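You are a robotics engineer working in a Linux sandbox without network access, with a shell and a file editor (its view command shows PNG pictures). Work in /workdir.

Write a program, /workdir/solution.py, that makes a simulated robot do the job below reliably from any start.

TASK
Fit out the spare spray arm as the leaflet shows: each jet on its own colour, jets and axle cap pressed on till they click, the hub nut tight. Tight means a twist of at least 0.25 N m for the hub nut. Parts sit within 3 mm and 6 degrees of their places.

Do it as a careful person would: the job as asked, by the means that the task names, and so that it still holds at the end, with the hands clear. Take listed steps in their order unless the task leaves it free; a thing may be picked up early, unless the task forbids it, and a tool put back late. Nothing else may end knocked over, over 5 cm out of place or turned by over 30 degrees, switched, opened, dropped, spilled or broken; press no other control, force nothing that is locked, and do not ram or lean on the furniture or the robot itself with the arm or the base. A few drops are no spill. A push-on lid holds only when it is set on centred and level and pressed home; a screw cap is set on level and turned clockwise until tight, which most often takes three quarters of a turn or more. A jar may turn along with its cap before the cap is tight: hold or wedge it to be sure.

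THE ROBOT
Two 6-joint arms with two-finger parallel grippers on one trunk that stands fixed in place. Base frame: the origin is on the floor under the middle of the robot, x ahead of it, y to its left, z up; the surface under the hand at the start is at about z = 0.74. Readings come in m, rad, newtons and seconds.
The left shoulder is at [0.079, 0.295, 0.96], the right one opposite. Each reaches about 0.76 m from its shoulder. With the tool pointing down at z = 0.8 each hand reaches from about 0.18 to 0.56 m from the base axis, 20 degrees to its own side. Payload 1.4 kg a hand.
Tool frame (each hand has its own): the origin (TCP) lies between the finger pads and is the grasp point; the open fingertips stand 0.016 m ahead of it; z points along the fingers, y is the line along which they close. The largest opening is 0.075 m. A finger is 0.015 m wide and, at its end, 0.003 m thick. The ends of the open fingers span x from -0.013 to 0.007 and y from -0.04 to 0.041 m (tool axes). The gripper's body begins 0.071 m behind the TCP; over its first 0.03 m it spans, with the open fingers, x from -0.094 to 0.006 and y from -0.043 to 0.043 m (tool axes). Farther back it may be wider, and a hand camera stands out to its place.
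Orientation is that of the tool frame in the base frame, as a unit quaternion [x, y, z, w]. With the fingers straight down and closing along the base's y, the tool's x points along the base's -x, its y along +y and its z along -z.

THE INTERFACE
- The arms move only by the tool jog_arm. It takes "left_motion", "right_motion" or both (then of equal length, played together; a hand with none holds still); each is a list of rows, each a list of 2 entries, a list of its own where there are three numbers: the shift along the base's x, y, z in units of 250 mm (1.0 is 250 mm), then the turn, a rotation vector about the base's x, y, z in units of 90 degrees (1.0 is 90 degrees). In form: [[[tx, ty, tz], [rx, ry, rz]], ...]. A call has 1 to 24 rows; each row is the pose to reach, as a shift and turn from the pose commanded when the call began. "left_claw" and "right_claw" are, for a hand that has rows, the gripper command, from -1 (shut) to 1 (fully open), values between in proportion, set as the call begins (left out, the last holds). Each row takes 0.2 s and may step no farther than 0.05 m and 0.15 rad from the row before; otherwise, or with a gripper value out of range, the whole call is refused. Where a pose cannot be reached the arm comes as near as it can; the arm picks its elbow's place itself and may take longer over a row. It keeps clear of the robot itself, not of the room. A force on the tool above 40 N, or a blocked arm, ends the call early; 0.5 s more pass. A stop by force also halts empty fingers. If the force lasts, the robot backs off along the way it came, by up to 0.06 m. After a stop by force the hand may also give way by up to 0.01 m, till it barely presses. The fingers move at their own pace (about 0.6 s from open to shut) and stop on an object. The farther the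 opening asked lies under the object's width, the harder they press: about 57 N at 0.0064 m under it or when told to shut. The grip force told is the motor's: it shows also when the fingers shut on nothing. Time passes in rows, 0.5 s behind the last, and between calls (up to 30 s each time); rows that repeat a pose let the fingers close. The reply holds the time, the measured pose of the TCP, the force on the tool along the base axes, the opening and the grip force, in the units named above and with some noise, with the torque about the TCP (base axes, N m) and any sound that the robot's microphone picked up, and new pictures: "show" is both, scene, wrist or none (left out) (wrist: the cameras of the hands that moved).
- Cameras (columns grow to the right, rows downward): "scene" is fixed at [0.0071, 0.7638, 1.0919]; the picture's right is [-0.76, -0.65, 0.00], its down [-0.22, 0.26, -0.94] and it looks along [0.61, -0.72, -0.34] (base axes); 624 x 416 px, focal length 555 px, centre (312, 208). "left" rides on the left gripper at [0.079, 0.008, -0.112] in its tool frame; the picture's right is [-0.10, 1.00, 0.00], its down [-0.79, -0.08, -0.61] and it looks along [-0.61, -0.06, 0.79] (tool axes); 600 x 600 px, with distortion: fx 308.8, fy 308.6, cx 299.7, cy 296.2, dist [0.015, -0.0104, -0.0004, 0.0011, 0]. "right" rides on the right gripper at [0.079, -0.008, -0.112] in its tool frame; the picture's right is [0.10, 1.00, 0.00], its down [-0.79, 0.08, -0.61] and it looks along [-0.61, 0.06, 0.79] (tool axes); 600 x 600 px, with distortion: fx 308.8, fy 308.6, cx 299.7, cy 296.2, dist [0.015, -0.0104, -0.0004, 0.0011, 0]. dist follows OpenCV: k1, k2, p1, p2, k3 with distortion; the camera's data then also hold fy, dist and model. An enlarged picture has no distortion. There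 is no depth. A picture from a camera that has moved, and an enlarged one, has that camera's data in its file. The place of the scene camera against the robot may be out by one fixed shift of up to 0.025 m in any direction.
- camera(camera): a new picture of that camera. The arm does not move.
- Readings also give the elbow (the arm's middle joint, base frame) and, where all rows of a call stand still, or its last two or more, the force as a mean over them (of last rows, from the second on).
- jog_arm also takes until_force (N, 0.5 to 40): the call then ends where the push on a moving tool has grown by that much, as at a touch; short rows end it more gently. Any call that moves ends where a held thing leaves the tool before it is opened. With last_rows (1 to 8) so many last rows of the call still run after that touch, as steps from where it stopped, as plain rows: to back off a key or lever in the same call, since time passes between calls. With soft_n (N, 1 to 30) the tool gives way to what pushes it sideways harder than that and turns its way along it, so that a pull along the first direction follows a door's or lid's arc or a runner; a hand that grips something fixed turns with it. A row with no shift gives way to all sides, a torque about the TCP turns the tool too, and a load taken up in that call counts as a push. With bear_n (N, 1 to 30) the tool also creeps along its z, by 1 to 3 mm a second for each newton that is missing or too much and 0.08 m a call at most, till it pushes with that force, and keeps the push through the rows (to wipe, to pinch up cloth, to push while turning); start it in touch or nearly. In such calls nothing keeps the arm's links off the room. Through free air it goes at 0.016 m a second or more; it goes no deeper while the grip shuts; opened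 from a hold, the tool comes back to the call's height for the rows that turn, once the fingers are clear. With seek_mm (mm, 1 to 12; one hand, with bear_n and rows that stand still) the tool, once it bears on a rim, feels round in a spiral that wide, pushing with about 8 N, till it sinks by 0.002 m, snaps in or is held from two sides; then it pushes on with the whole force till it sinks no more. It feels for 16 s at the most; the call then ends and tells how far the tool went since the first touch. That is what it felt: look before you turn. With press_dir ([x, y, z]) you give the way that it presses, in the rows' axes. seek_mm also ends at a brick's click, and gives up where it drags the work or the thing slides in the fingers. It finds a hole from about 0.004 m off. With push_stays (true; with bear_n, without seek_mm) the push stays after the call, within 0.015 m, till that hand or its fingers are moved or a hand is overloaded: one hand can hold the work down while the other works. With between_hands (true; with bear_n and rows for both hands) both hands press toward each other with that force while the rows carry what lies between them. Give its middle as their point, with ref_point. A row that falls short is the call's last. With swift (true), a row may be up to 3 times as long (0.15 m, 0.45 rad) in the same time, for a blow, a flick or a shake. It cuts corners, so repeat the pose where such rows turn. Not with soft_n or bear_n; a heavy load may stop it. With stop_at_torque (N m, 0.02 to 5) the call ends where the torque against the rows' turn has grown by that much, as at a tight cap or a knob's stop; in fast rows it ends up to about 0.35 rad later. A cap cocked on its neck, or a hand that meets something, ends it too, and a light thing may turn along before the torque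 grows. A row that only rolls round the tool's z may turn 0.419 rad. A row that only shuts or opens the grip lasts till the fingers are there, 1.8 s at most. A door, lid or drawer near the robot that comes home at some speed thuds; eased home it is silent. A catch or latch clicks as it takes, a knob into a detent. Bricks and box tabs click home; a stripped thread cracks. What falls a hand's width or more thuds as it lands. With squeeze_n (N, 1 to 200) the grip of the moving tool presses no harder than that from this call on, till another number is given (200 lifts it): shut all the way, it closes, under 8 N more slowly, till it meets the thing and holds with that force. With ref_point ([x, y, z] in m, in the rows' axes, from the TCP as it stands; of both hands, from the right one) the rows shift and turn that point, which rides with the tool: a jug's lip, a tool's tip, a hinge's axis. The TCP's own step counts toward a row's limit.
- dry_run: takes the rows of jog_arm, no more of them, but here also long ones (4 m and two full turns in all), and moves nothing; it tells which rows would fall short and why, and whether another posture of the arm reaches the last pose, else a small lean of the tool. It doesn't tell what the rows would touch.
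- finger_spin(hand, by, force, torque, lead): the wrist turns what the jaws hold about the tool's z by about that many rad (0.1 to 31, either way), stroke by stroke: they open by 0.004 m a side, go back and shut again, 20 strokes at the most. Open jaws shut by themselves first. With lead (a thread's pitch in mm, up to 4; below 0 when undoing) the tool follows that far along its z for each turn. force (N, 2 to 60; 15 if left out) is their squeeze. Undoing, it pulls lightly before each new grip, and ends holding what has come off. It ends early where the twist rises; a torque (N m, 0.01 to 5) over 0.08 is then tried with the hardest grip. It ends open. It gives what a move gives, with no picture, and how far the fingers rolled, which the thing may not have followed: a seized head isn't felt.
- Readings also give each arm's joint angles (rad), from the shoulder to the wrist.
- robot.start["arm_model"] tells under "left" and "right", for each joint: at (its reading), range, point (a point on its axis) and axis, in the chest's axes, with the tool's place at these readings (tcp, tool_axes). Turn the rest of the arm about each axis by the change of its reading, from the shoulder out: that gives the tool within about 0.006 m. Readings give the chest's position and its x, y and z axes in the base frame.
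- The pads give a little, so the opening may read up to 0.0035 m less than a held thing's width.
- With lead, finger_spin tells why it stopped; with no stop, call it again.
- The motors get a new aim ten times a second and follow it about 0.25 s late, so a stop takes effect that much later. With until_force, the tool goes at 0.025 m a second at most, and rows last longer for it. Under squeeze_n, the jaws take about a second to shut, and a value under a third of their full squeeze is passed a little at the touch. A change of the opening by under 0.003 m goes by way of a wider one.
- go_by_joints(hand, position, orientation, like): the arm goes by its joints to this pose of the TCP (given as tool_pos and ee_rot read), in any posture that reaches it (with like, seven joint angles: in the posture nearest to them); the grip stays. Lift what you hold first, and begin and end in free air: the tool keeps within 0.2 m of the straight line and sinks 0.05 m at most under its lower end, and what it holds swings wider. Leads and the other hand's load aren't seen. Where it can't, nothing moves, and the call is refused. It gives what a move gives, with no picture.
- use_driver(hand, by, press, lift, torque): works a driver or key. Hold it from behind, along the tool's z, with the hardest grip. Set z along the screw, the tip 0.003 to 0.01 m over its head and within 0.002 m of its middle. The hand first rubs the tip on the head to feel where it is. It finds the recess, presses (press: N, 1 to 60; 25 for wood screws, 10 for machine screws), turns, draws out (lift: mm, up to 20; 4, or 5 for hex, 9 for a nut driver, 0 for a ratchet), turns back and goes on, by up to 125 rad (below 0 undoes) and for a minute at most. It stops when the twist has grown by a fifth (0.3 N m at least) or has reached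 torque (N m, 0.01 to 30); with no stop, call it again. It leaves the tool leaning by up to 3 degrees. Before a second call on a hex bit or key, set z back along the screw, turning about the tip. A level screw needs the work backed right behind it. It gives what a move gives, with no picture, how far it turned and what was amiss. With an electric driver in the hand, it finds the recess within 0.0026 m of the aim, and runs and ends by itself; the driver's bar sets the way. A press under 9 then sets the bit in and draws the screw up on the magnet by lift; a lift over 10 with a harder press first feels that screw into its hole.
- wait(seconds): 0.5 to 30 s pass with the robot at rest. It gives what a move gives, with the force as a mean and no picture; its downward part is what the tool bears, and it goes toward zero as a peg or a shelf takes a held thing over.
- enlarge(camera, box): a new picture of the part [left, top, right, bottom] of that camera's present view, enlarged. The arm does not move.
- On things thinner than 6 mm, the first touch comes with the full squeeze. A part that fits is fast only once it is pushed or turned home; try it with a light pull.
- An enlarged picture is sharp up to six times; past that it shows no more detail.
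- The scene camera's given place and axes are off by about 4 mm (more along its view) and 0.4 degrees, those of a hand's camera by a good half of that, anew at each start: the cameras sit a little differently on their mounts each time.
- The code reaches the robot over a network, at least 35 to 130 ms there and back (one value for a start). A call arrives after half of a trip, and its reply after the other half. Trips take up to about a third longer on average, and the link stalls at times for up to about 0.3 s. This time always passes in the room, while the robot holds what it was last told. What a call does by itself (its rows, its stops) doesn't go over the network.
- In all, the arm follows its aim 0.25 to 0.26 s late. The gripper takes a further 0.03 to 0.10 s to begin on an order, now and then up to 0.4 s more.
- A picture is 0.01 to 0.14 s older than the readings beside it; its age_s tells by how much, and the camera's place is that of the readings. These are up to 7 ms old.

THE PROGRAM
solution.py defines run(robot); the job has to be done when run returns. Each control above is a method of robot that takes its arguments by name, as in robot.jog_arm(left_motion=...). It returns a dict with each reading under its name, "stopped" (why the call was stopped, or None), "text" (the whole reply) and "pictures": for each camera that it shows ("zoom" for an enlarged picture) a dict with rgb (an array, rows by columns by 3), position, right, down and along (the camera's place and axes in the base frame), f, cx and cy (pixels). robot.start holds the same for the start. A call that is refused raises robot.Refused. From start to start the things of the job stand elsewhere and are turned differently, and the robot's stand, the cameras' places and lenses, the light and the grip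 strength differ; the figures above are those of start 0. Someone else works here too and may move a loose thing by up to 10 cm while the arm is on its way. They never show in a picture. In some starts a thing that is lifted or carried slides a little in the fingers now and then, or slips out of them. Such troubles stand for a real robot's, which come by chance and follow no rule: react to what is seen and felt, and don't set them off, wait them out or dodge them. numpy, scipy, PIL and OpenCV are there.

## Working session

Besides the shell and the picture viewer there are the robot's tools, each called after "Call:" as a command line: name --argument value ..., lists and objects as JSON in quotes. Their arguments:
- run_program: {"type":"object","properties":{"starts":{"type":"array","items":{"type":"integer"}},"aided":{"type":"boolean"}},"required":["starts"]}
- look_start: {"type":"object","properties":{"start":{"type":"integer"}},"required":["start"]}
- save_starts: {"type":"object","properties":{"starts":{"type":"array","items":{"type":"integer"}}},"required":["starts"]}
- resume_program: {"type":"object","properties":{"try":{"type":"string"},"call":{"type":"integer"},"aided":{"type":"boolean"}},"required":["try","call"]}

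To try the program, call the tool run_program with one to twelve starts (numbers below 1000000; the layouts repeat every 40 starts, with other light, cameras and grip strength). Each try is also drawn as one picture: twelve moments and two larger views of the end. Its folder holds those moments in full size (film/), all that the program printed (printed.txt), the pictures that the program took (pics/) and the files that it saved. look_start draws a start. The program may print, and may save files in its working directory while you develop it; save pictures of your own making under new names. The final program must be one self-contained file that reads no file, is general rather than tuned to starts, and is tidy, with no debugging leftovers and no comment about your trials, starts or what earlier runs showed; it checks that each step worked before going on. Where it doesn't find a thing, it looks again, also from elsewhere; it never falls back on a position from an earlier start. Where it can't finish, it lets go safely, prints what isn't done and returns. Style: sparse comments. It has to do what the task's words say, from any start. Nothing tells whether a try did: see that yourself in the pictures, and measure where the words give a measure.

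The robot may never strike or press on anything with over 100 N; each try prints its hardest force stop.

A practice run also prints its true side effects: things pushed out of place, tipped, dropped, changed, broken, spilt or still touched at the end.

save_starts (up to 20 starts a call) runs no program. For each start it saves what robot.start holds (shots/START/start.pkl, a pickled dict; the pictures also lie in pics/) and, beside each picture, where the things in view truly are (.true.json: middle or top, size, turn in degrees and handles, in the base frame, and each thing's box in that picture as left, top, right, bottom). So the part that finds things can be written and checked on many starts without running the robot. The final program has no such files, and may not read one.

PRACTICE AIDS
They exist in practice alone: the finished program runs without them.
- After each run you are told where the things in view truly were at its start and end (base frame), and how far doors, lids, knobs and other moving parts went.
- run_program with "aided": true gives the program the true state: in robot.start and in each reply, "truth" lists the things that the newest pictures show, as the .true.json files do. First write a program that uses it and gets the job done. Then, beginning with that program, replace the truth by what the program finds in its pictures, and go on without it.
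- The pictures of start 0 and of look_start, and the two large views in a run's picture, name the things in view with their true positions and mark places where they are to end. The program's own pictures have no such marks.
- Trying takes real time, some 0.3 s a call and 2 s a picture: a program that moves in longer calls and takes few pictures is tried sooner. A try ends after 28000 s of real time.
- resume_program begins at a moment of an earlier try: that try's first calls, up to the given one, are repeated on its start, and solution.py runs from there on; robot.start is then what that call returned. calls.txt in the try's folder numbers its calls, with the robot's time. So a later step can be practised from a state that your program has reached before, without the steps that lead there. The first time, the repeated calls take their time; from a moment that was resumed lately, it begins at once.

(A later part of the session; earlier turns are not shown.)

```bash
cd /workdir && cat src/d_bench.py src/e_hand.py
```

```text
# ---------------------------------------------------------------- the bench

CELL = 2 * MM
MAP_X, MAP_Y = np.arange(0, 0.95, CELL), np.arange(-0.85, 0.85, CELL)
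TRAY_HALF, TRAY_RIM, TRAY_FLOOR, PEDESTAL = np.array([0.15, 0.08]), 15 * MM, 4 * MM, 12 * MM
ARM_OUTLINE = np.array([(-15, -213), (15, -213), (29, 0), (15, 213), (-15, 213), (-29, 0)]) * MM
ROBOT_FRONT = 0.125


def cells(points):
    at = np.round((points[..., :2] - [MAP_X[0], MAP_Y[0]]) / CELL).astype(int)
    return at[..., 0].clip(0, len(MAP_X) - 1), at[..., 1].clip(0, len(MAP_Y) - 1)


def paint(heights, points, height):
    """Raises a map to height under the hull of the points."""
    hull = cv2.convexHull(np.stack(cells(points)[::-1], 1).astype(np.int32))
    np.maximum(heights, cv2.fillConvexPoly(0 * heights, hull, float(height)), out=heights)


def disc_kernel(radius):
    return cv2.getStructuringElement(cv2.MORPH_ELLIPSE, (2 * round(radius / CELL) + 1,) * 2)


def placed(outline, pose, z=0.0):
    return np.c_[outline, np.full(len(outline), z)] @ pose[1].T + pose[0]


def tray_corners(grow):
    return (TRAY_HALF + grow) * [(1, 1), (-1, 1), (-1, -1), (1, -1)]


def tray_edges(grow=0.0):
    corners, t = tray_corners(grow), np.linspace(0.1, 0.9, 16)[:, None, None]
    sides = np.roll(corners, -1, 0) - corners
    flat = np.zeros(3), np.eye(3)
    return (placed((corners + t * sides).reshape(-1, 2), flat, TRAY_RIM - MM),
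            placed(unit(sides + 0 * t).reshape(-1, 2), flat), np.tile(TINTS["tray"], (64, 1)))


class Part:
    """A loose part: where its foot is, which way its axis points, and how sure the sighting was."""

    def __init__(self, kind, pos, axis=UP, weight=1.0):
        self.kind, self.shape, self.pos, self.axis, self.weight = kind, SHAPES[kind], pos, axis, weight
        self.scale = self.regrips = 0

    def middle(self):
        return self.pos + self.axis * self.shape.height / 2

    def overlaps(self, other):
        return norm((self.middle() - other.middle())[:2]) < 0.9 * (self.shape.radius + other.shape.radius)


class Seat:
    """A place on the spray arm: the part goes on at height top and ends with its foot at height foot."""

    def __init__(self, kind, xy, top, foot):
        self.kind, self.shape, self.xy, self.top, self.foot = kind, SHAPES[kind], xy, top, foot * MM
        self.clicks = kind == "cap" or self.shape is JET
        self.tried = self.clicked = self.filled = False

    def point(self, arm, z):
        return arm[0] + arm[1] @ np.r_[self.xy, z]


class Room:
    """A height map, for judging how closely a hand passes things."""

    def __init__(self, heights):
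        self.heights = heights
        self.margins = [(TABLE + cv2.dilate(heights + margin * MM * (heights > 6 * MM), disc_kernel(margin * MM)), weight)
                        for margin, weight in ((0, 6), (2, 1.5), (4, 0.4), (8, 0.1), (16, 0.02))]

    def cost(self, points):
        at = cells(points)
        return sum(weight * np.clip((tops[at] - points[..., 2]).max(-1) / MM, 0, 5) for tops, weight in self.margins)

    def level_under(self, points):
        """How high the lowest of the points should pass there."""
        above = points[:, 2] - points[:, 2].min()
        return np.clip((self.margins[-1][0][cells(points)] - above).max(), TABLE + 0.036, TABLE + 0.078)


class Bench:
    """What is known of the things on the table."""

    def __init__(self, calibration):
        self.calibration = calibration
        self.seats = [Seat(kind, xy, STUB_TOP, 18) for kind, xy in zip(STUB_KINDS, STUBS)] + [
            Seat("seal", HUB, HUB_TOP, 20), Seat("bush", HUB, HUB_TOP, 26), Seat("nut", HUB, HUB_TOP, 47),
            Seat("washer", AXLE, AXLE_TOP, 18), Seat("disc", AXLE, AXLE_TOP, 23), Seat("cap", AXLE, AXLE_TOP, 38)]
        self.parts, self.trays = [], []
        self.clutter = np.zeros((len(MAP_X), len(MAP_Y)), np.float32)
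        self.bare = self.crowded = self.clutter > 0

    def covered_stubs(self):
        return {i for i in range(len(STUBS)) if self.seats[i].filled}

    def chart(self, views):
        """Maps the bare wood, the trays, the other things in the way and the parts."""
        self.bare, seen = self.bare & False, self.bare & False
        for view in views:
            top, valid = view.from_above(MAP_X, MAP_Y, TABLE)
            self.bare |= valid & (cv2.blur(likeness(top, "wood"), (3, 3)) > 0.6)
            seen |= valid
        self.trays = [tray for tray in (self.find_tray(seen, side) for side in (1, -1)) if tray]
        for view in views:
            self.refit_trays(view)
        known = self.bare.astype(np.float32)
        for tray in self.trays:
            paint(known, placed(tray_corners(0.008), tray), 1)
        arm = self.calibration.arm_pose()
        paint(known, placed(ARM_OUTLINE * [1.5, 1.03], arm), 1)
        self.clutter[:], self.parts = 0, []
        other = cv2.morphologyEx((known == 0).astype(np.uint8), cv2.MORPH_OPEN, disc_kernel(0.012))
        depth = cv2.distanceTransform(other, cv2.DIST_L2, 5) * CELL
        self.crowded = cv2.dilate((depth > 0.04).astype(np.uint8), disc_kernel(0.03)) > 0
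        sightings = [part for view in views for part in self.sightings(view)]
        for part in sightings:
            same = [p for p in sightings if p.kind == part.kind and p.overlaps(part)]
            best = max(same, key=lambda p: p.weight * p.scale)
            self.parts.append(Part(part.kind, best.pos, UP, sum(sorted(p.weight for p in same)[-2:]) / 2))
        self.thin_out()
        for part in self.parts:
            if part.weight > 0.4:
                paint(known, part.pos + circle(part.shape.radius + 0.008, 0, 12)[0], 1)
        # Behind the spray arm stand the leaflet and the wall; elsewhere lie only low things.
        tallest = np.where(MAP_X > arm[0][0] + 0.13, 0.3, 0.06)[:, None]
        self.clutter[:] = np.minimum(0.02 + 2 * depth, tallest) * other * (known == 0)
        self.clutter[MAP_X < ROBOT_FRONT] = 0.19

    def find_tray(self, seen, side):
        evidence = np.where(self.bare, -1.0, seen)
        arm = self.calibration.arm_pose()[0]
        places = grid(np.arange(-0.2, 0.15, 0.004), side * np.arange(0.2, 0.52, 0.004), [0]) + arm
        best = 0.9, None
        for yaw in np.arange(-30, 31, 2) * DEG:
            inner, outer = (evidence[cells(places[:, None] + tray_edges(grow)[0] @ about_z(yaw).T)].mean(1)
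                            for grow in (-0.009, 0.005))
            score = inner - outer
            best = max(best, (score.max(), (places[score.argmax()], about_z(yaw))), key=lambda t: t[0])
        return best[1]

    def refit_trays(self, view):
        for i, (pos, rot) in enumerate(self.trays):
            reach = 6 * MM * min(view.scale(pos), 1800)
            fit = Fit(view, lambda eye: tray_edges(), pos, rot, [1e-5, 1e-5, 0.03, 0.005, 0.005, 1e-5],
                      (reach + 2, reach / 2 + 1.5, 2.5, 2), blur=0.7)
            if fit.agrees.sum() > 15 and fit.support > 0.6:
                self.trays[i] = fit.pos, fit.rot

    def in_tray(self, pos):
        return any(np.all(np.abs((pos[:2] - p[:2]) @ r[:2, :2]) < TRAY_HALF) for p, r in self.trays)

    def floor(self, pos):
        return TABLE + TRAY_FLOOR * self.in_tray(pos)

    def rests(self, kind, pos):
        """The heights at which a part's foot may rest there, the likeliest first."""
        return [TABLE + PEDESTAL] * (kind in ("seal", "washer") and self.in_tray(pos)) + [self.floor(pos)]

    def fixtures(self):
        """Point hulls of what stands up from the spray arm."""
        arm = self.calibration.arm_pose()
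        hulls = [seat.shape.hull(seat.point(arm, seat.foot), UP) for seat in self.seats if seat.filled]
        posts = [(xy, RING_RADIUS, DECK) for xy in STUBS] + [(xy, 4 * MM, STUB_TOP) for xy in STUBS]
        for xy, radius, top in posts + [(HUB, 23 * MM, 20 * MM), (HUB, 12 * MM, HUB_TOP), (AXLE, 5 * MM, AXLE_TOP)]:
            hulls.append(np.vstack([placed(circle(radius, 0, 12)[0][:, :2] + xy, arm, z) for z in (DECK, top)]))
        return hulls

    def sightings(self, view):
        hidden, view.hidden = view.hidden, view.hidden.copy()
        for hull in self.fixtures():
            if view.depth(hull).min() > 0.03:
                view.hide(hull, 3 * MM)
        parts = []
        for kind, xy in spot_parts(view, lambda points: ~self.crowded[cells(points)] & (points[:, 0] > ROBOT_FRONT)):
            z = self.rests(kind, xy)[0]
            fit = fit_part(view, kind, np.r_[xy, z], UP, 0.005, [0.01] * 5 + [0.002], z < TABLE + PEDESTAL)
            if fit.quality > 0.45:
                parts.append(Part(kind, fit.pos, UP, fit.quality**2))
                parts[-1].scale = view.scale(fit.pos) * fit.shown.mean() ** 2
        view.hidden = hidden
        return parts

    def scan(self, view):
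        """Brings the trays and parts up to date with a new view."""
        self.refit_trays(view)
        fresh = sorted(self.sightings(view), key=lambda p: -p.weight)
        for part in self.parts:
            same = [p for p in fresh if p.kind == part.kind and norm(p.middle() - part.middle()) < 0.018]
            fresh = [p for p in fresh if p not in same]
            in_plain_view = view.sees(part.middle() + circle(part.shape.radius + 0.008, 0, 12)[0]).all()
            if same and in_plain_view and view.scale(part.pos) > 900:
                part.pos = part.pos + (same[0].middle() - part.middle()) * [1, 1, 0]
                part.weight = max(part.weight, 0.8 * same[0].weight)
            elif not same and in_plain_view and view.scale(part.pos) > 900:
                part.weight *= 0.5
        for part in fresh:
            part.weight *= 0.8 * min(1, part.scale / 900)
        self.parts += fresh
        self.thin_out()

    def thin_out(self):
        """Of sightings in one place only the likeliest stays; a ring outranks what shows in its bore."""
        kept = []
        for part in sorted(self.parts, key=lambda p: -p.weight * (0.7 if p.kind == "cap" else 1)):
            if part.weight > 0.12 and not any(part.overlaps(other) for other in kept):
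                kept.append(part)
        self.parts = kept

    def heights(self, without=None):
        heights = self.clutter.copy()
        for tray in self.trays:
            outer, inner = placed(tray_corners(0), tray), placed(tray_corners(-0.005), tray)
            paint(heights, outer, TRAY_FLOOR)
            for i in range(4):
                paint(heights, np.vstack([outer[[i - 1, i]], inner[[i - 1, i]]]), TRAY_RIM)
        hulls = [part.shape.hull(part.pos, part.axis) for part in self.parts if part is not without and part.weight > 0.3]
        for hull in hulls + self.fixtures() + [placed(ARM_OUTLINE, self.calibration.arm_pose(), DECK)]:
            paint(heights, hull, hull[:, 2].max() - TABLE)
        return heights

    def room(self, without=None):
        return Room(self.heights(without))

    def room_at(self, seat):
        """The room without the seat's own post and what lies under the seat."""
        heights = self.heights()
        own = 0 * heights
        paint(own, seat.point(self.calibration.arm_pose(), 0) + circle(0.03, 0, 24)[0], 1)
        paint(own, placed(ARM_OUTLINE * 1.1, self.calibration.arm_pose()), 0.5)
        return Room(np.where((own == 1) | (own > 0) & (heights < DECK + MM), 0, heights))

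    def free_spots(self, hands, without=None):
        """Bare places between the trays for setting a part down, the best first."""
        free = (self.heights(without) == 0) & self.bare
        space = cv2.distanceTransform(free.astype(np.uint8), cv2.DIST_L2, 5) * CELL
        spots = grid(np.arange(-0.15, 0.13, 0.01), np.arange(-0.26, 0.261, 0.01), [0]) + self.calibration.arm_pose()[0]
        spots = spots[(space[cells(spots)] > 0.03) & (spots[:, 0] > 0.26)]
        costs = -3 * np.minimum(space[cells(spots)], 0.065)
        for hand in hands:
            costs += np.abs(hand.distance(spots) - 0.38) ** 2 * 4
        best = []
        for spot in spots[np.argsort(costs)]:
            if len(best) < 6 and all(norm(spot - other) > 0.04 for other in best):
                best.append(spot)
        return best


# ---------------------------------------------------------------- arms

class Setback(Exception):
    """A step did not work out."""


class Calibration:
    """Kalman filter over the errors of both robot arms and the spray arm's place on the table."""

    def __init__(self):
        self.state = np.r_[ERROR_MEAN, ERROR_MEAN, 0.5, 0, 0]
        self.covariance = np.diag(np.r_[ERROR_SPREAD, ERROR_SPREAD, 1, 1, 3] ** 2)

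    @staticmethod
    def span(side):
        return slice(0, 15) if side > 0 else slice(15, 30)

    def errors(self, side):
        return self.state[self.span(side)]

    def arm_pose(self, state=None):
        x, y, yaw = (self.state if state is None else state)[30:]
        return np.array([x, y, TABLE]), about_z(yaw)

    def loosen_arm(self, shift):
        self.covariance[30:, 30:] += np.diag([shift, shift, 4 * shift]) ** 2

    def update(self, side, reading, view, fit):
        """Takes in a sighting of the spray arm; returns its pose as that hand now finds it."""
        seen_pos, seen_rot = (fit.pos - view.tool[0]) @ view.tool[1], view.tool[1].T @ fit.rot

        def misfit(state):
            pos, rot = true_pose(*reading, side, state[self.span(side)])
            arm_pos, arm_rot = self.arm_pose(state)
            return np.r_[turn_of(rot @ seen_rot @ arm_rot.T), pos + rot @ seen_pos - arm_pos]

        for moved in 0, 0.004, 0.1:
            self.loosen_arm(moved)
            state = self.state.copy()
            state[32] += wrap(np.arctan2(fit.rot[1, 0], fit.rot[0, 0]) - state[32])
            for _ in range(2):
                left = misfit(state)
                slope = np.stack([(misfit(state + e) - left) * 1e5 for e in np.eye(33) * 1e-5], 1)
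                play = slope[:, self.span(side)][:, :6] * BACKLASH
                noise = 2 * fit.covariance + play @ play.T + np.diag([1e-3] * 3 + [3e-4] * 3) ** 2
                weight = np.linalg.inv(slope @ self.covariance @ slope.T + noise)
                surprise = left + slope @ (self.state - state)
                gain = self.covariance @ slope.T @ weight
                state = self.state - gain @ surprise
            if surprise @ weight @ surprise < 25:
                break
        keep = np.eye(33) - gain @ slope
        self.state, self.covariance = state, keep @ self.covariance @ keep.T + gain @ noise @ gain.T
        left = misfit(state)
        left -= 2 * fit.covariance @ np.linalg.solve(noise, left)
        pos, rot = self.arm_pose()
        return pos + left[3:], turn(left[:3]) @ rot


def grip_pose(spot, yaw, lean):
    """The tool's pose for a grip round the plumb line through spot, its lowest corner at that height."""
    rot = tool_rotation(yaw, lean)
    if lean >= 0:
        corner, short = FINGER[3] * [1, 0, 1], np.interp(lean / DEG, [0, 20, 35, 45], [6.9, 3.5, 1, 0])
    else:
        corner, short = FINGER[1], np.interp(lean / DEG, [-35, -20, 0], [0, -3.5, -7.2])
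    return spot - about_z(yaw)[:, 0] * short * MM - rot @ corner, rot


def raised(pose, by):
    return pose[0] + UP * by, pose[1]


class Hand:
    """One arm. Its poses are true ones unless they are called motor poses."""

    def __init__(self, robot, name, calibration):
        self.robot, self.name, self.calibration = robot, name, calibration
        self.side = 1 if name == "left" else -1
        self.sounds = ""
        self.read(robot.start)
        self.command = self.reading
        self.camera_shift = np.zeros(3)
        self.mounts = []
        self.load = None
        self.wide = self.view_of(robot.start["pictures"][name])

    def read(self, reply):
        def get(key):
            return np.array(reply[f"{self.name}_{key}"])

        self.reply = reply
        self.reading = get("tool_pos"), Rotation.from_quat(get("ee_rot")).as_matrix()
        self.force, self.moment = get("contact_force"), get("moment")
        self.gap = float(get("finger_gap"))
        self.sounds += " ".join(line for line in reply["text"].splitlines() if line.startswith("heard"))

    def pose(self):
        return true_pose(*self.reading, self.side, self.calibration.errors(self.side))

    def at(self, point):
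        pos, rot = self.pose()
        return pos + rot @ point

    def motor(self, pos, rot):
        return motor_pose(pos, rot, self.side, self.calibration.errors(self.side))

    def reaches(self, pos, rot, spare=0.004):
        return within_reach(*self.motor(pos, rot), self.side, spare)

    def distance(self, point):
        return norm((point - shoulder(self.side))[..., :2], axis=-1)

    def outline(self, gaps):
        """Points on the fingers, the gripper's body and its camera, in the tool's frame."""
        fingers = [(x, sign * (gap / 2 / MM + np.interp(z, [-45, -12, 16], [20, 7, 2.5])), z)
                   for z in (15.9, 11, 6, 0, -8, -16, -25, -35, -45) for gap in gaps for sign in (1, -1)
                   for x in np.linspace(-7.7 + 0.8 * (z - 15.9), 6.4, 7)]
        body = grid(np.linspace(-94, 8, 7), np.linspace(-45, 45, 7), [-68, -100])
        motor = grid([-76, -44, -12], [-32, 0, 32], [-135, -170, -200])
        pos, rot = self.mount()
        camera = (grid(*[np.linspace(-12.5, 12.5, 4)] * 3) - [0, 0, 12]) * MM @ rot.T + pos
        return np.vstack([np.vstack([fingers, body, motor]) * MM, camera])

    def carried(self):
        """The load in the base frame."""
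        return Part(self.load.kind, self.at(self.load.pos), self.pose()[1] @ self.load.axis)

    def holds(self):
        return self.load is not None and self.gap > 0.6 * self.load.shape.width

    def view_of(self, picture):
        pos, rot = self.reading
        axes = Rotation.from_matrix(np.array([picture[k] for k in ("right", "down", "along")]).T).as_matrix()
        self.mounts.append(np.r_[(picture["position"] - pos) @ rot, turn_of(rot.T @ axes)])
        self.reading = pos, axes @ self.mount()[1].T
        view = View(picture, self.pose(), self.mount(), self.gap)
        view.hand, view.reading = self, self.reading
        return view

    def mount(self):
        mount = np.median(self.mounts[:40], axis=0)
        return mount[:3] + self.camera_shift, turn(mount[3:])

    def correct(self, view):
        """Brings an older view up to the present calibration."""
        view.mount = self.mount()
        view.set_tool(true_pose(*view.reading, self.side, self.calibration.errors(self.side)))
        return view

    def look(self):
        return self.view_of(self.robot.camera(camera=self.name)["pictures"][self.name])

    def look_closely(self, point, radius):
        self.wide.set_tool(self.pose())
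        half = int(np.clip(radius * self.wide.scale(point), 50, 200))
        middle = np.clip(self.wide.project(point), half, self.wide.size - half).astype(int)
        box = np.r_[middle - half, middle + half].tolist()
        return self.view_of(self.robot.enlarge(camera=self.name, box=box)["pictures"]["zoom"])

    def rows(self, poses):
        return [[((p - self.command[0]) / 0.25).tolist(), (turn_of(r @ self.command[1].T) * 2 / np.pi).tolist()]
                for p, r in poses]

    def play(self, poses, opening=None, **options):
        """Runs through motor poses; returns why it was stopped, or None."""
        if opening is not None:
            options[self.name + "_claw"] = float(np.clip(opening / 0.0375 - 1, -1, 1))
        for i in range(0, len(poses), 24):
            batch = poses[i:i + 24]
            self.read(self.robot.jog_arm(**{self.name + "_motion": self.rows(batch)}, **options))
            stopped = self.reply["stopped"] or ("out of reach" if "out of reach" in self.reply["text"] else None)
            self.command = self.reading if stopped or "bear_n" in options else batch[-1]
            if stopped:
                return stopped
        return None

    def glide(self, goals, step=0.03, swivel=0.12, **options):
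        """Straight moves from one motor pose to the next."""
        poses, (pos, rot) = [], self.command
        for goal in goals:
            shift, spin = goal[0] - pos, turn_of(goal[1] @ rot.T)
            count = max(1, int(np.ceil(max(norm(shift) / step, norm(spin) / swivel))))
            poses += [(pos + shift * t, turn(spin * t) @ rot) for t in np.arange(1, count + 1) / count]
            pos, rot = goal
        return self.play(poses, **options)

    def go(self, *poses, **options):
        """Straight moves that begin in free air."""
        if (norm(self.reading[0] - self.command[0]) > 5 * MM
                or norm(turn_of(self.reading[1] @ self.command[1].T)) > 1.5 * DEG):
            self.command = self.reading
        stopped = self.glide([self.motor(*pose) for pose in poses], **options)
        self.check_load()
        if stopped and norm(self.pose()[0] - poses[-1][0]) > 6 * MM:
            raise Setback(f"the {self.name} hand was stopped: {stopped}")

    def check_load(self):
        if self.load and not self.holds():
            raise Setback(f"the {self.load.kind} is not in the fingers")

    def shift(self, by, **options):
        return self.glide([(self.command[0] + by, self.command[1])], **options)

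    def grip(self, opening, **options):
        return self.play([self.command], opening, **options)

    def sag(self):
        """How far the tool is held up above its command."""
        return self.reading[0][2] - self.command[0][2]

    def bears(self, force=7):
        return self.force[2] > force and self.sag() > 3 * MM or self.sag() > (2 + force) * MM

    def lower(self, point, goal, step, steer=0.6, force=7, until=None):
        """Sinks a point of the tool's frame to goal in short steps; False if it is held up before."""
        for _ in range(60):
            miss = goal - self.at(point)
            if miss[2] > -0.7 * MM or until and until():
                return True
            if self.bears(force) or self.shift(np.r_[steer * miss[:2].clip(-0.004, 0.004), max(miss[2], -step)]):
                break
        return False

    def ease_off(self):
        if self.sag() > 3 * MM:
            self.shift(UP * (1.2 * self.sag() - 2 * MM))

    def nearest_in_reach(self, pos, rot):
        outward = about_z(bearing(pos, self.side))[:, 0]
        for by in sorted(np.arange(-0.08, 0.0801, 0.005), key=abs):
            if self.reaches(pos + by * outward, rot, 0.001):
                return pos + by * outward, rot
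        return pos, rot

    def route(self, goal, room):
        """Poses that lead up, over what is in the way and down to goal."""
        points = self.outline([max(self.gap, 0.03)])
        if self.load:
            points = np.vstack([points, self.load.shape.hull(self.load.pos, self.load.axis)])
        ends = self.pose(), goal
        states = np.array([np.r_[pos, yaw_and_lean(rot)] for pos, rot in ends])
        for state in states:
            state[3] = bearing(state[:3], self.side) + wrap(state[3] - bearing(state[:3], self.side))
        change = states[1] - states[0]
        count = 2 + int(max(norm(change[:3]) / 0.027, norm(change[3:]) / 0.11))
        routes = []
        for bow in 0, 0.04, 0.08, 0.13:
            poses = []
            for t in np.linspace(0, 1, count):
                state = states[0] + t * change
                state[0] -= bow * np.sqrt(4 * t * (1 - t))
                state[0] = max(state[0], min(0.26, *states[:, 0] + np.array([t, 1 - t]) * count * 0.02))
                poses.append((state[:3], tool_rotation(*state[3:])))
            poses[-1] = goal
            clouds = [points @ rot.T + pos for pos, rot in poses]
            level = max(room.level_under(cloud) for cloud in clouds)
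            lifts = [max(0, level - cloud[:, 2].min()) for cloud in clouds]
            costs = [room.cost(cloud + UP * lift) for cloud, lift in zip(clouds, lifts)]
            routes.append((max(costs) + bow, [raised(pose, lift) for pose, lift in zip(poses, lifts)]))
            if max(costs) <= max(costs[0], costs[-1]):
                break
        return [self.nearest_in_reach(*pose) for pose in min(routes, key=lambda r: r[0])[1]] + [goal]

    def travel(self, goal, room, **options):
        self.go(*self.route(goal, room), **options)

    def clears_robot(self, goal, room):
        poses = self.route(goal, room)
        poses = [self.motor(*pose) for pose in poses[::-(1 + len(poses) // 24)][::-1]]
        return "robot" not in self.robot.dry_run(**{self.name + "_motion": self.rows(poses)})["text"]

    def vantage(self, point, height, room, aside=0.0):
        """A pose from which the camera has a clear view of a point on the table, or None."""
        yaw, points = bearing(point, self.side) + aside, self.outline([0.075])
        for slant, off_axis in grid([20, 28, 10, 36, 0, 44, -10, 52, -20], [14, 7]) * DEG:
            eye = point + height * (UP - np.tan(slant) * about_z(yaw)[:, 0])
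            rot = tool_rotation(yaw, slant - off_axis)
            pos = eye - rot @ self.mount()[0]
            if min(eye[0], pos[0]) > 0.2 and self.reaches(pos, rot, 0.008) and not room.cost(points @ rot.T + pos):
                return pos, rot
        return None

    def stances(self, spot, gaps, room, leans, yaws=None, rise=0.02, pose_of=grip_pose):
        """For each lean the best way to stand at spot, as (cost, yaw, lean), the best first."""
        heading, points = bearing(spot, self.side), self.outline(gaps)
        yaws = heading + np.arange(-110, 111, 10) * DEG if yaws is None else np.array(yaws)
        turns = np.array([about_z(yaw).T for yaw in yaws])
        found = []
        for lean in leans:
            pos, rot = pose_of(spot, 0, lean)
            costs = (room.cost((points @ rot.T + pos - spot) @ turns + spot)
                     + 0.4 * wrap(yaws - 0.7 * heading) ** 2 + 4 * (lean - 8 * DEG) ** 2)
            options = []
            for cost, yaw in sorted(zip(costs, yaws)):
                pose = pose_of(spot, yaw, lean)
                if not within_reach(*pose, self.side, -0.03, -0.1) or options and cost > min(options)[0]:
                    continue
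                for spare, extra in (0.007, 0), (0.003, 0.5), (0.0003, 2):
                    if self.reaches(*pose, spare) and self.reaches(*raised(pose, rise), spare):
                        options.append((cost + extra, yaw, lean))
                        break
            found += sorted(options)[:1]
        return sorted(found)
```

```bash
cd /workdir && cat src/f_job.py
```

```text
# ---------------------------------------------------------------- the job

LEANS = np.r_[np.arange(-25, 46, 5), 48, 51, 53, 55] * DEG
FLEX = 0.25 * MM  # per newton: what the arm gives upward beyond its readings
TIGHT = 0.55


def openings(shape):
    """The finger gaps for holding a part, for letting go of it and for coming down on it."""
    return shape.width, shape.width + 0.009, min(0.075, 2 * shape.radius + 0.013)


class Job:
    def __init__(self, robot):
        self.calibration = Calibration()
        self.hands = [Hand(robot, name, self.calibration) for name in ("left", "right")]
        self.bench = Bench(self.calibration)
        self.active = None
        self.lost_at = None
        self.searches = 0

    # ---- looking

    def park(self, hand):
        yaw = 45 * DEG * hand.side
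        hand.travel((shoulder(hand.side) + 0.31 * about_z(yaw)[:, 0], tool_rotation(yaw)), self.bench.room())

    def use(self, hand):
        if self.active not in (None, hand):
            self.park(self.active)
        self.active = hand
        return hand

    def nearest_hand(self, point):
        return min(self.hands, key=lambda hand: hand.distance(point))

    def look_at(self, hand, point, height=0.28, aside=0.0):
        room = self.bench.room()
        pose = hand.vantage(point, height, room, aside)
        if pose is None:
            return None
        try:
            self.use(hand).travel(pose, room, opening=None if hand.load else 0.075)
        except Setback:
            hand.check_load()
        return hand.look()

    def sight_arm(self, view, expected=True):
        """Updates the calibration from a view; returns the spray arm's pose for that hand, or None."""
        hand, covered = view.hand, self.bench.covered_stubs()
        hand.correct(view)
        if hand.load:
            part = hand.carried()
            view.hide_part(part.shape, part.pos, part.axis)
        fit = expected and fit_arm(view, *self.calibration.arm_pose(), covered, 0.02)
        if not fit or fit.support < 0.7:
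            guess = spot_arm(view)
            other = guess and fit_arm(view, *guess, covered, 0.06)
            if other and other.agrees.sum() > 80 and other.support > 0.7:
                fit = other
        return self.calibration.update(hand.side, view.reading, view, fit) if fit else None

    def sweep_for_arm(self, hand):
        """Views from high up, until one shows the spray arm; returns them and its rough place."""
        views = []
        for heading, radius in (-35, 0.36), (-10, 0.4), (-55, 0.36), (-30, 0.27), (-60, 0.42), (15, 0.33):
            yaw = heading * DEG * hand.side
            pose = shoulder(hand.side) + radius * about_z(yaw)[:, 0], tool_rotation(yaw)
            self.use(hand).travel(hand.nearest_in_reach(*pose), self.bench.room(), opening=None if hand.load else 0.075)
            views.append(hand.look())
            guess = spot_arm(views[-1])
            fit = guess and fit_arm(views[-1], *guess, self.bench.covered_stubs(), 0.06)
            if fit and fit.support > 0.7:
                return views, fit.pos * [1, 1, 0] + TABLE * UP
        raise Setback("the spray arm is not to be seen")

    def survey(self):
        """Calibrates each hand on the spray arm and charts the table."""
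        for hand in self.hands:
            self.park(hand)
        views = []
        for hand in self.hands[::-1]:
            own, hub = self.sweep_for_arm(hand)
            for x, y in (-0.17, 0.14), (-0.17, 0.4), (0.14, 0.42), (0.14, 0.2):
                own.append(self.look_at(hand, hub + [x, y * hand.side, 0]))
            own = [hand.wide] + [view for view in own if view]
            hand.camera_shift = camera_shift(own)
            for view in own:
                self.sight_arm(view, expected=False)
            for y, aside in (0.05, 0), (0.1, 40), (0.1, -40):
                own.append(self.look_at(hand, hub + [0, y * hand.side, 0], 0.2, aside * DEG * hand.side))
                if own[-1]:
                    self.sight_arm(own[-1])
            views += [view for view in own if view]
        self.bench.chart([view.hand.correct(view) for view in views])

    def candidates(self, seat, least):
        """The sightings that may be a part for this seat, the handiest first."""
        wanted = sum(s.kind == seat.kind and not s.filled for s in self.bench.seats)
        parts = sorted((p for p in self.bench.parts if p.kind == seat.kind and p.weight > least),
                       key=lambda p: -p.weight)[:wanted]
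        hand = self.nearest_hand(seat.point(self.calibration.arm_pose(), 0))
        return sorted(parts, key=lambda p: abs(hand.distance(p.pos) - 0.4) - 0.2 * p.weight
                      + 0.3 * ((p.pos[1] - self.calibration.arm_pose()[0][1]) * seat.xy[1] < 0))

    def search(self, seat):
        """A part for this seat; looks round where it was last, then all over the table."""
        self.searches += 1
        aside = (0, 25, -25)[self.searches % 3] * DEG
        hub = self.calibration.arm_pose()[0]
        last = hub if self.lost_at is None else self.lost_at * [1, 1, 0] + TABLE * UP
        spots = hub + grid([-0.2, -0.03, 0.16], np.arange(-0.5, 0.51, 0.2), [0])
        for spot in [last] + sorted(spots, key=lambda s: norm(s - last) + ((s - hub)[1] * (last - hub)[1] < 0) * 0.1):
            if self.candidates(seat, 0.35):
                break
            view = self.look_at(self.nearest_hand(spot), spot, 0.26, aside)
            if view:
                self.sight_arm(view)
                self.bench.scan(view.hand.correct(view))
        for part in self.candidates(seat, 0.35) or self.candidates(seat, 0):
            return part
        raise Setback(f"no {seat.kind} is to be seen")

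    def examine(self, hand, part):
        """Measures a loose part in a close view, however it lies."""
        view = hand.look_closely(part.middle(), part.shape.radius + 0.02)
        fit = resting_part(view, part.kind, part.middle(), self.bench.rests(part.kind, part.pos))
        if fit is None:
            self.bench.parts.remove(part)
            self.lost_at = part.pos
            raise Setback(f"the {part.kind} is not where it was seen")
        part.pos, part.axis, part.weight = fit.pos, fit.rot[:, 2], 1.0
        if part.axis[2] > np.cos(8 * DEG):
            part.axis = UP

    def measure_load(self, hand):
        """Finds how the load sits in the fingers."""
        part = hand.carried()
        view = hand.look_closely(part.middle(), 1.3 * part.shape.radius + 0.01)
        fit = held_part(view, part.kind, part.pos, part.axis)
        if fit is None:
            raise Setback(f"the {part.kind} sits badly in the fingers")
        hand.load = Part(part.kind, (fit.pos - view.tool[0]) @ view.tool[1], fit.rot[:, 2] @ view.tool[1])

    # ---- picking up and setting down

    def grip_spot(self, part):
        if part.axis is UP:
            return part.pos + UP * part.shape.bite
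        low = part.shape.hull(part.pos, part.axis)[:, 2].min()
        return np.r_[part.middle()[:2], max(low + 2 * MM, part.middle()[2] - 6 * MM)]

    def seat_stances(self, hand, seat, leans):
        spot = seat.point(self.calibration.arm_pose(), seat.foot + max(seat.shape.bite, 2 * MM))
        return hand.stances(spot, openings(seat.shape)[1:2], self.bench.room_at(seat), leans,
                            rise=seat.top - seat.foot + 0.012)

    def pick_stances(self, hand, part, leans, yaws=None):
        spot, room = self.grip_spot(part), self.bench.room(part)
        spot[2] = max(spot[2], self.bench.floor(spot) + 2.5 * MM)
        gaps = np.linspace(*openings(part.shape)[::2], 3)
        if yaws is None and spot[0] < 0.28:
            heading = bearing(spot, hand.side)
            return sorted(stance for aside in np.arange(-100, 101, 20) * DEG
                          for stance in hand.stances(spot, gaps, room, leans, [heading + aside]))
        return hand.stances(spot, gaps, room, leans, yaws)

    def first_clear(self, plans, part):
        """The cheapest of the plans (cost, hand, yaw, lean, ...) that keeps off the robot's body."""
        spot = self.grip_spot(part)
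        for plan in sorted(plans, key=lambda p: p[0])[:60]:
            _, hand, yaw, lean = plan[:4]
            if spot[0] > 0.32 or self.use(hand).clears_robot(grip_pose(spot, yaw, lean), self.bench.room(part)):
                return plan[1:]
        raise Setback(f"the {part.kind} is out of reach")

    def plan_pick(self, part, seat):
        """Hand, yaw and lean for picking a part, and the lean for setting it down if it needs a new grip."""
        if part.axis is not UP:
            return self.plan_righting(part)
        plans = []
        for hand in self.hands:
            if hand.distance(part.pos) < 0.76:
                switch = 0.3 * (hand is not self.active)
                seating = {lean: cost for cost, _, lean in self.seat_stances(hand, seat, LEANS[LEANS < 41 * DEG])}
                for cost, yaw, lean in self.pick_stances(hand, part, LEANS):
                    plans.append((switch + cost + 3 + 4 * part.regrips, hand, yaw, lean, lean))
                    if lean in seating:
                        plans.append((switch + cost + seating[lean], hand, yaw, lean, None))
        return self.first_clear(plans, part)

    def plan_righting(self, part):
        """The fingers close across the part's axis, so that a change of lean tips it up."""
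        tilt, heading = angle_between(part.axis, UP), np.arctan2(part.axis[1], part.axis[0])
        plans = []
        for hand in self.hands:
            for way, limit in (1, 50 * DEG), (-1, -40 * DEG):
                yaws = None if tilt > 165 * DEG else [heading + (way < 0) * np.pi]
                for cost, yaw, lean in self.pick_stances(hand, part, np.r_[-40, -35, -30] * DEG, yaws) + \
                        self.pick_stances(hand, part, LEANS, yaws):
                    change = min(tilt, way * (limit - lean))
                    if tilt - change < 0.75 * np.arctan2(2 * part.shape.radius, part.shape.height):
                        cost += 4 * (tilt - change)
                    elif tilt > 140 * DEG:
                        cost += 10 * (tilt - change)
                    else:
                        cost, change = cost + 10, 0
                    plans.append((cost, hand, yaw, lean, lean + way * change))
        return self.first_clear(plans, part)

    def pick(self, hand, part, yaw, lean):
        """From above the part: down, shut and up."""
        spot, floor = self.grip_spot(part), self.bench.floor(part.pos)
        flat = part.shape.bite < 0 and spot[2] < floor + 4 * MM
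        pose = grip_pose(spot, yaw, lean)
        above = hand.pose()[0][2] - pose[0][2]
        hand.go(raised(pose, above), raised(pose, 0.005), step=0.008, opening=openings(part.shape)[2])
        if not hand.lower(np.zeros(3), pose[0] - UP * 0.005 * flat, 0.003):
            hand.ease_off()
            if hand.pose()[0][2] > pose[0][2] + 0.004:
                raise Setback(f"the fingers came down on something beside the {part.kind}")
        pos, rot = hand.pose()
        hand.grip(0)
        self.bench.parts.remove(part)
        hand.load = Part(part.kind, (part.pos - pos) @ rot * [1, 0, 1], unit(part.axis @ rot * [1, 0, 1]))
        hand.check_load()
        hand.shift(UP * 0.02, step=0.007)
        hand.check_load()

    def let_go(self, hand, rise):
        opening, hand.load = openings(hand.load.shape)[1], None
        hand.ease_off()
        hand.grip(max(opening, hand.gap + 0.009))
        hand.shift(UP * rise, step=0.01)

    def set_down(self, hand, taker, lean=None):
        """Sets the load on a free place that the taker can reach."""
        load, room = hand.load, self.bench.room()
        lean = yaw_and_lean(hand.pose()[1])[1] if lean is None else lean

        def pose_of(spot, yaw, lean):
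            rot = tool_rotation(yaw, lean)
            low = (np.vstack([load.shape.hull(load.pos, load.axis), FINGER]) @ rot.T)[:, 2].min()
            return spot - np.r_[(rot @ load.middle())[:2], low], rot

        plans = [(cost + 0.1 * rank, spot, yaw) for rank, spot in enumerate(self.bench.free_spots([hand, taker]))
                 for cost, yaw, _ in hand.stances(spot + UP * MM, openings(load.shape)[1:2], room, [lean], pose_of=pose_of)]
        if not plans:
            raise Setback(f"there is no room to set the {load.kind} down")
        pose = pose_of(*min(plans, key=lambda p: p[0])[1:], lean)
        hand.travel(raised(pose, 0.012), room)
        hand.lower(np.zeros(3), pose[0] - UP * 0.012, 0.003, steer=0)
        hand.ease_off()
        hand.check_load()
        part = hand.carried()
        if part.axis[2] > 0.7:
            part.pos, part.axis = np.r_[part.pos[:2], TABLE], UP
        self.bench.parts.append(part)
        self.let_go(hand, 0.03)
        return part

    def fetch(self, seat):
        """Returns a hand that holds a part for this seat in a grip fit for putting it on."""
        for _ in range(8):
            part = self.search(seat)
            hand, yaw, lean, _ = self.plan_pick(part, seat)
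            seen_at, opening = part.middle(), openings(part.shape)[2]
            over = raised(grip_pose(self.grip_spot(part), yaw, lean), 0.06)
            self.use(hand).travel(hand.nearest_in_reach(*over), self.bench.room(), opening=opening + 0.02)
            self.bench.scan(hand.look())
            if part not in self.candidates(seat, 0):
                self.lost_at = seen_at
                continue
            for _ in range(3):
                height = part.shape.hull(part.pos, part.axis)[:, 2].max() + 0.012
                over = grip_pose(np.r_[self.grip_spot(part)[:2], max(height, TABLE + 0.036)], yaw, lean)
                self.use(hand).travel(hand.nearest_in_reach(*over), self.bench.room(), opening=opening)
                self.examine(hand, part)
                stance = hand, yaw, lean
                hand, yaw, lean, put_lean = self.plan_pick(part, seat)
                if hand is stance[0] and abs(wrap(yaw - stance[1])) + abs(lean - stance[2]) < 22 * DEG:
                    break
            else:
                continue
            self.pick(hand, part, yaw, lean)
            if put_lean is None:
                return hand
            taker = hand if part.axis is not UP else self.nearest_hand(seat.point(self.calibration.arm_pose(), 0))
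            self.set_down(hand, taker, put_lean).regrips = part.regrips + (part.axis is UP)
        raise Setback(f"no {seat.kind} could be picked up")

    # ---- putting on

    def find_arm(self, hand):
        """The spray arm's pose from where the hand is; if it is gone, finds it anew and raises."""
        arm = self.sight_arm(hand.look())
        if arm is None:
            view = self.look_at(hand, self.calibration.arm_pose()[0])
            if not (view and self.sight_arm(view)):
                self.sight_arm(self.sweep_for_arm(hand)[0][-1])
        return arm

    def line_up(self, hand, seat):
        """Brings the load upright over the seat's post; returns the post's place at table height."""
        for _ in range(5):
            lean = yaw_and_lean(swing(hand.carried().axis, UP) @ hand.pose()[1])[1]
            stances = self.seat_stances(hand, seat, [lean]) or self.seat_stances(hand, seat, [lean + 2 * DEG])
            if not stances:
                raise Setback(f"the {seat.kind} cannot be put on in this grip")
            rot = tool_rotation(*stances[0][1:])
            over = seat.point(self.calibration.arm_pose(), seat.top + 0.012)
            if norm(hand.at(hand.load.pos) - over) < 0.02 and norm(turn_of(rot @ hand.pose()[1].T)) < 0.3:
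                hand.go((over - rot @ hand.load.pos, rot), step=0.01)
            else:
                hand.travel((over - rot @ hand.load.pos, rot), self.bench.room())
            self.measure_load(hand)
            arm = self.find_arm(hand)
            part = hand.carried()
            if arm and norm((seat.point(arm, seat.top) - part.pos)[:2]) < 0.006 and part.axis[2] > np.cos(3 * DEG):
                return seat.point(arm, seat.top) - UP * seat.top
        raise Setback(f"the {seat.kind} could not be lined up")

    def foot_height(self, hand, base):
        return hand.at(hand.load.pos)[2] - base[2] + FLEX * max(hand.force[2], 0)

    def push_home(self, hand, seat, base):
        """Sinks the load down the post; tells whether it got to its seat."""
        def clicked():
            return seat.clicks and ("snap" in hand.sounds or "click" in hand.sounds)

        bottom = base + UP * (seat.foot - 0.012)
        hand.lower(hand.load.pos, bottom, 0.0035, steer=0, until=clicked)
        if seat.clicks and not clicked() and self.foot_height(hand, base) < seat.top - 0.002:
            hand.lower(hand.load.pos, bottom, 0.003, steer=0, force=22, until=clicked)
        hand.check_load()
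        if clicked():
            seat.clicked = True
            hand.lower(hand.load.pos, bottom, 0.003, steer=0, force=9)
            return True
        return self.foot_height(hand, base) < seat.foot + min(0.006, (seat.top - seat.foot) / 2)

    def put_on(self, hand, seat):
        hand.sounds = ""
        for outward in 0, 1.2, -1.2, 2.4, -2.4:
            base = self.line_up(hand, seat)
            base += about_z(yaw_and_lean(hand.pose()[1])[0])[:, 0] * outward * MM
            seat.tried = True
            hand.lower(hand.load.pos, base + UP * (seat.top + 0.001), 0.002)
            if self.push_home(hand, seat, base):
                self.let_go(hand, seat.top - seat.foot + 0.025)
                return
            hand.ease_off()
            hand.shift(UP * (seat.top + 0.008 - self.foot_height(hand, base)), step=0.005)
        raise Setback(f"the {seat.kind} would not go on")

    def find_on(self, seat):
        """The hand that looked, and the part if it is on the seat's post."""
        hand = self.active
        for aside in None, 0, 30, -30:
            if aside is None:
                view = hand.look()
            else:
                point = seat.point(self.calibration.arm_pose(), 0)
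                hand = self.nearest_hand(point)
                view = self.look_at(hand, point, 0.21, aside * DEG)
            arm = view and self.sight_arm(view)
            if arm and view.sees(seat.point(arm, seat.foot)):
                view = hand.look_closely(seat.point(arm, (seat.foot + seat.top) / 2), seat.shape.radius + 0.022)
                fit = part_on_post(view, seat.kind, seat.point(arm, seat.foot), seat.top - seat.foot)
                if fit or aside is not None:
                    return hand, fit and Part(seat.kind, fit.pos), seat.point(arm, 0)
        raise Setback("the spray arm is not to be seen")

    def take_hold(self, hand, part, yaw, lean):
        """Grips a part that sits on the spray arm."""
        pose = grip_pose(self.grip_spot(part), yaw, lean)
        hand.go(raised(pose, max(0.005, hand.pose()[0][2] - pose[0][2])), raised(pose, 0.005), step=0.008)
        hand.lower(np.zeros(3), pose[0], 0.003)
        hand.ease_off()
        pos, rot = hand.pose()
        hand.grip(0)
        if hand.gap < 0.6 * part.shape.width:
            raise Setback(f"the fingers missed the {part.kind}")
        return Part(part.kind, (part.pos - pos) @ rot, UP @ rot)

    def hover_at(self, hand, seat, height, yaw, lean, room):
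        """Comes over a part on its post with open fingers; returns it as this hand finds it."""
        over = seat.point(self.calibration.arm_pose(), max(seat.top, height + seat.shape.height) + 0.012)
        hand.travel(grip_pose(over, yaw, lean), room, opening=openings(seat.shape)[2])
        arm = self.sight_arm(hand.look()) or self.calibration.arm_pose()
        return Part(seat.kind, seat.point(arm, height))

    def press_again(self, hand, seat, height):
        _, yaw, lean = self.seat_stances(hand, seat, LEANS)[0]
        part = self.hover_at(hand, seat, height, yaw, lean, self.bench.room())
        hand.load = self.take_hold(hand, part, yaw, lean)
        hand.sounds = ""
        if self.push_home(hand, seat, part.pos - UP * height):
            self.let_go(hand, seat.top - seat.foot + 0.025)
        else:
            hand.ease_off()
            hand.shift(UP * (seat.top + 0.008 - height), step=0.005)
            self.put_on(hand, seat)

    def fill(self, seat):
        trouble, pressed = None, 0
        for _ in range(12):
            try:
                hand, part, base = self.find_on(seat) if seat.tried else (None, None, None)
                height = part and part.pos[2] - base[2]
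                if seat.clicked or part and height < seat.foot + 0.003 and (pressed or not seat.clicks):
                    seat.filled = True
                    return
                if part:
                    pressed += 1
                    self.press_again(hand, seat, height)
                else:
                    seat.tried = False
                    self.put_on(self.fetch(seat), seat)
            except Setback as setback:
                trouble = setback
                self.free_hands()
        raise trouble or Setback(f"the {seat.kind} does not sit right")

    def free_hands(self):
        for hand in self.hands:
            if hand.holds():
                try:
                    hand.ease_off()
                    self.set_down(hand, hand)
                except Setback:
                    pass
            if hand.holds():
                hand.lower(np.zeros(3), hand.pose()[0] - 0.15 * UP, 0.004, steer=0)
            if hand.load:
                self.lost_at = hand.pose()[0]
                self.let_go(hand, 0.02)
            hand.ease_off()

    # ---- the nut

    def plan_strokes(self, hand, seat, room):
        """The lean and the widest range of yaws in which the hand can turn the nut."""
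        spot = seat.point(self.calibration.arm_pose(), seat.foot)
        yaws = bearing(spot, hand.side) + np.arange(-90, 91, 10) * DEG
        points, best = hand.outline([0.055]), (0, None)
        for lean in np.arange(0, 46, 5) * DEG:
            poses = [grip_pose(spot, yaw, lean) for yaw in yaws]
            good = [hand.reaches(*pose, 0.008) and hand.reaches(*raised(pose, 0.03))
                    and room.cost(points @ pose[1].T + pose[0]) < 0.2 for pose in poses]
            for i, j in grid(*[np.arange(len(yaws))] * 2):
                if 2 < j - i <= 11 and all(good[i:j + 1]):
                    score = 2 + yaws[j] - yaws[i] - 2 * lean - 0.1 * abs(yaws[i] + yaws[j])
                    best = max(best, (score, (lean, yaws[j], yaws[i])), key=lambda b: b[0])
        if best[1] is None:
            raise Setback("there is no room to turn the nut")
        return best[1]

    def tighten(self, seat):
        """One hand holds the spray arm by its end jet; the other turns the nut stroke by stroke."""
        hub = self.calibration.arm_pose()[0]
        hand = self.nearest_hand(hub)
        helper = self.use(self.hands[hand is self.hands[0]])
        end = self.bench.seats[0 if helper.side > 0 else len(STUBS) - 1]
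        heights = self.bench.room_at(end).heights
        paint(heights, hub + circle(0.115, 0, 24)[0], 0.4)
        _, yaw, lean = helper.stances(end.point(self.calibration.arm_pose(), end.foot + JET.bite),
                                      [openings(JET)[2]], Room(heights), LEANS, rise=0.03)[0]
        self.take_hold(helper, self.hover_at(helper, end, end.foot, yaw, lean, self.bench.room()), yaw, lean)
        try:
            helper.shift(-UP * 0.003)
            heights = self.bench.room_at(seat).heights
            paint(heights, helper.outline([0.02]) @ helper.pose()[1].T + helper.pose()[0], 0.4)
            lean, first, last = self.plan_strokes(hand, seat, Room(heights))
            nut = self.hover_at(hand, seat, seat.foot, first, lean, Room(np.maximum(heights, self.bench.heights())))
            self.turn_nut(hand, seat, nut, lean, first, last)
        finally:
            for each in hand, helper:
                each.grip(min(0.075, each.gap + 0.012))
                each.shift(UP * 0.03, step=0.01)
                self.park(each)
            self.active = None

    def turn_nut(self, hand, seat, nut, lean, first, last):
        for _ in range(40):
            self.take_hold(hand, nut, first, lean)
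            pos, rot = true_pose(*hand.command, hand.side, self.calibration.errors(hand.side))
            arc = [(nut.pos + about_z(a) @ (pos - nut.pos) - UP * 0.002, about_z(a) @ rot)
                   for a in np.linspace(0, last - first, 1 + int((first - last) / 0.09))[1:]]
            if hand.glide([hand.motor(*pose) for pose in arc], stop_at_torque=TIGHT):
                return
            hand.grip(0.056)
            hand.go(*[grip_pose(self.grip_spot(nut) + UP * 0.005, yaw, lean)
                      for yaw in np.linspace(last, first, 1 + int((first - last) / 0.11))])
            arm = self.sight_arm(hand.look()) or self.calibration.arm_pose()
            view = hand.look_closely(nut.middle(), 0.036)
            fit = part_on_post(view, "nut", seat.point(arm, 0.036), 0.014)
            if fit is None:
                raise Setback("the nut is not on the hub")
            nut = Part("nut", fit.pos)
        raise Setback("the nut does not get tight")

    def work(self):
        self.survey()
        for seat in self.bench.seats:
            self.fill(seat)
            if seat.kind == "nut":
                self.tighten(seat)
                seat.foot = 38 * MM
        self.use(None)


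def run(robot):
    Job(robot).work()
```

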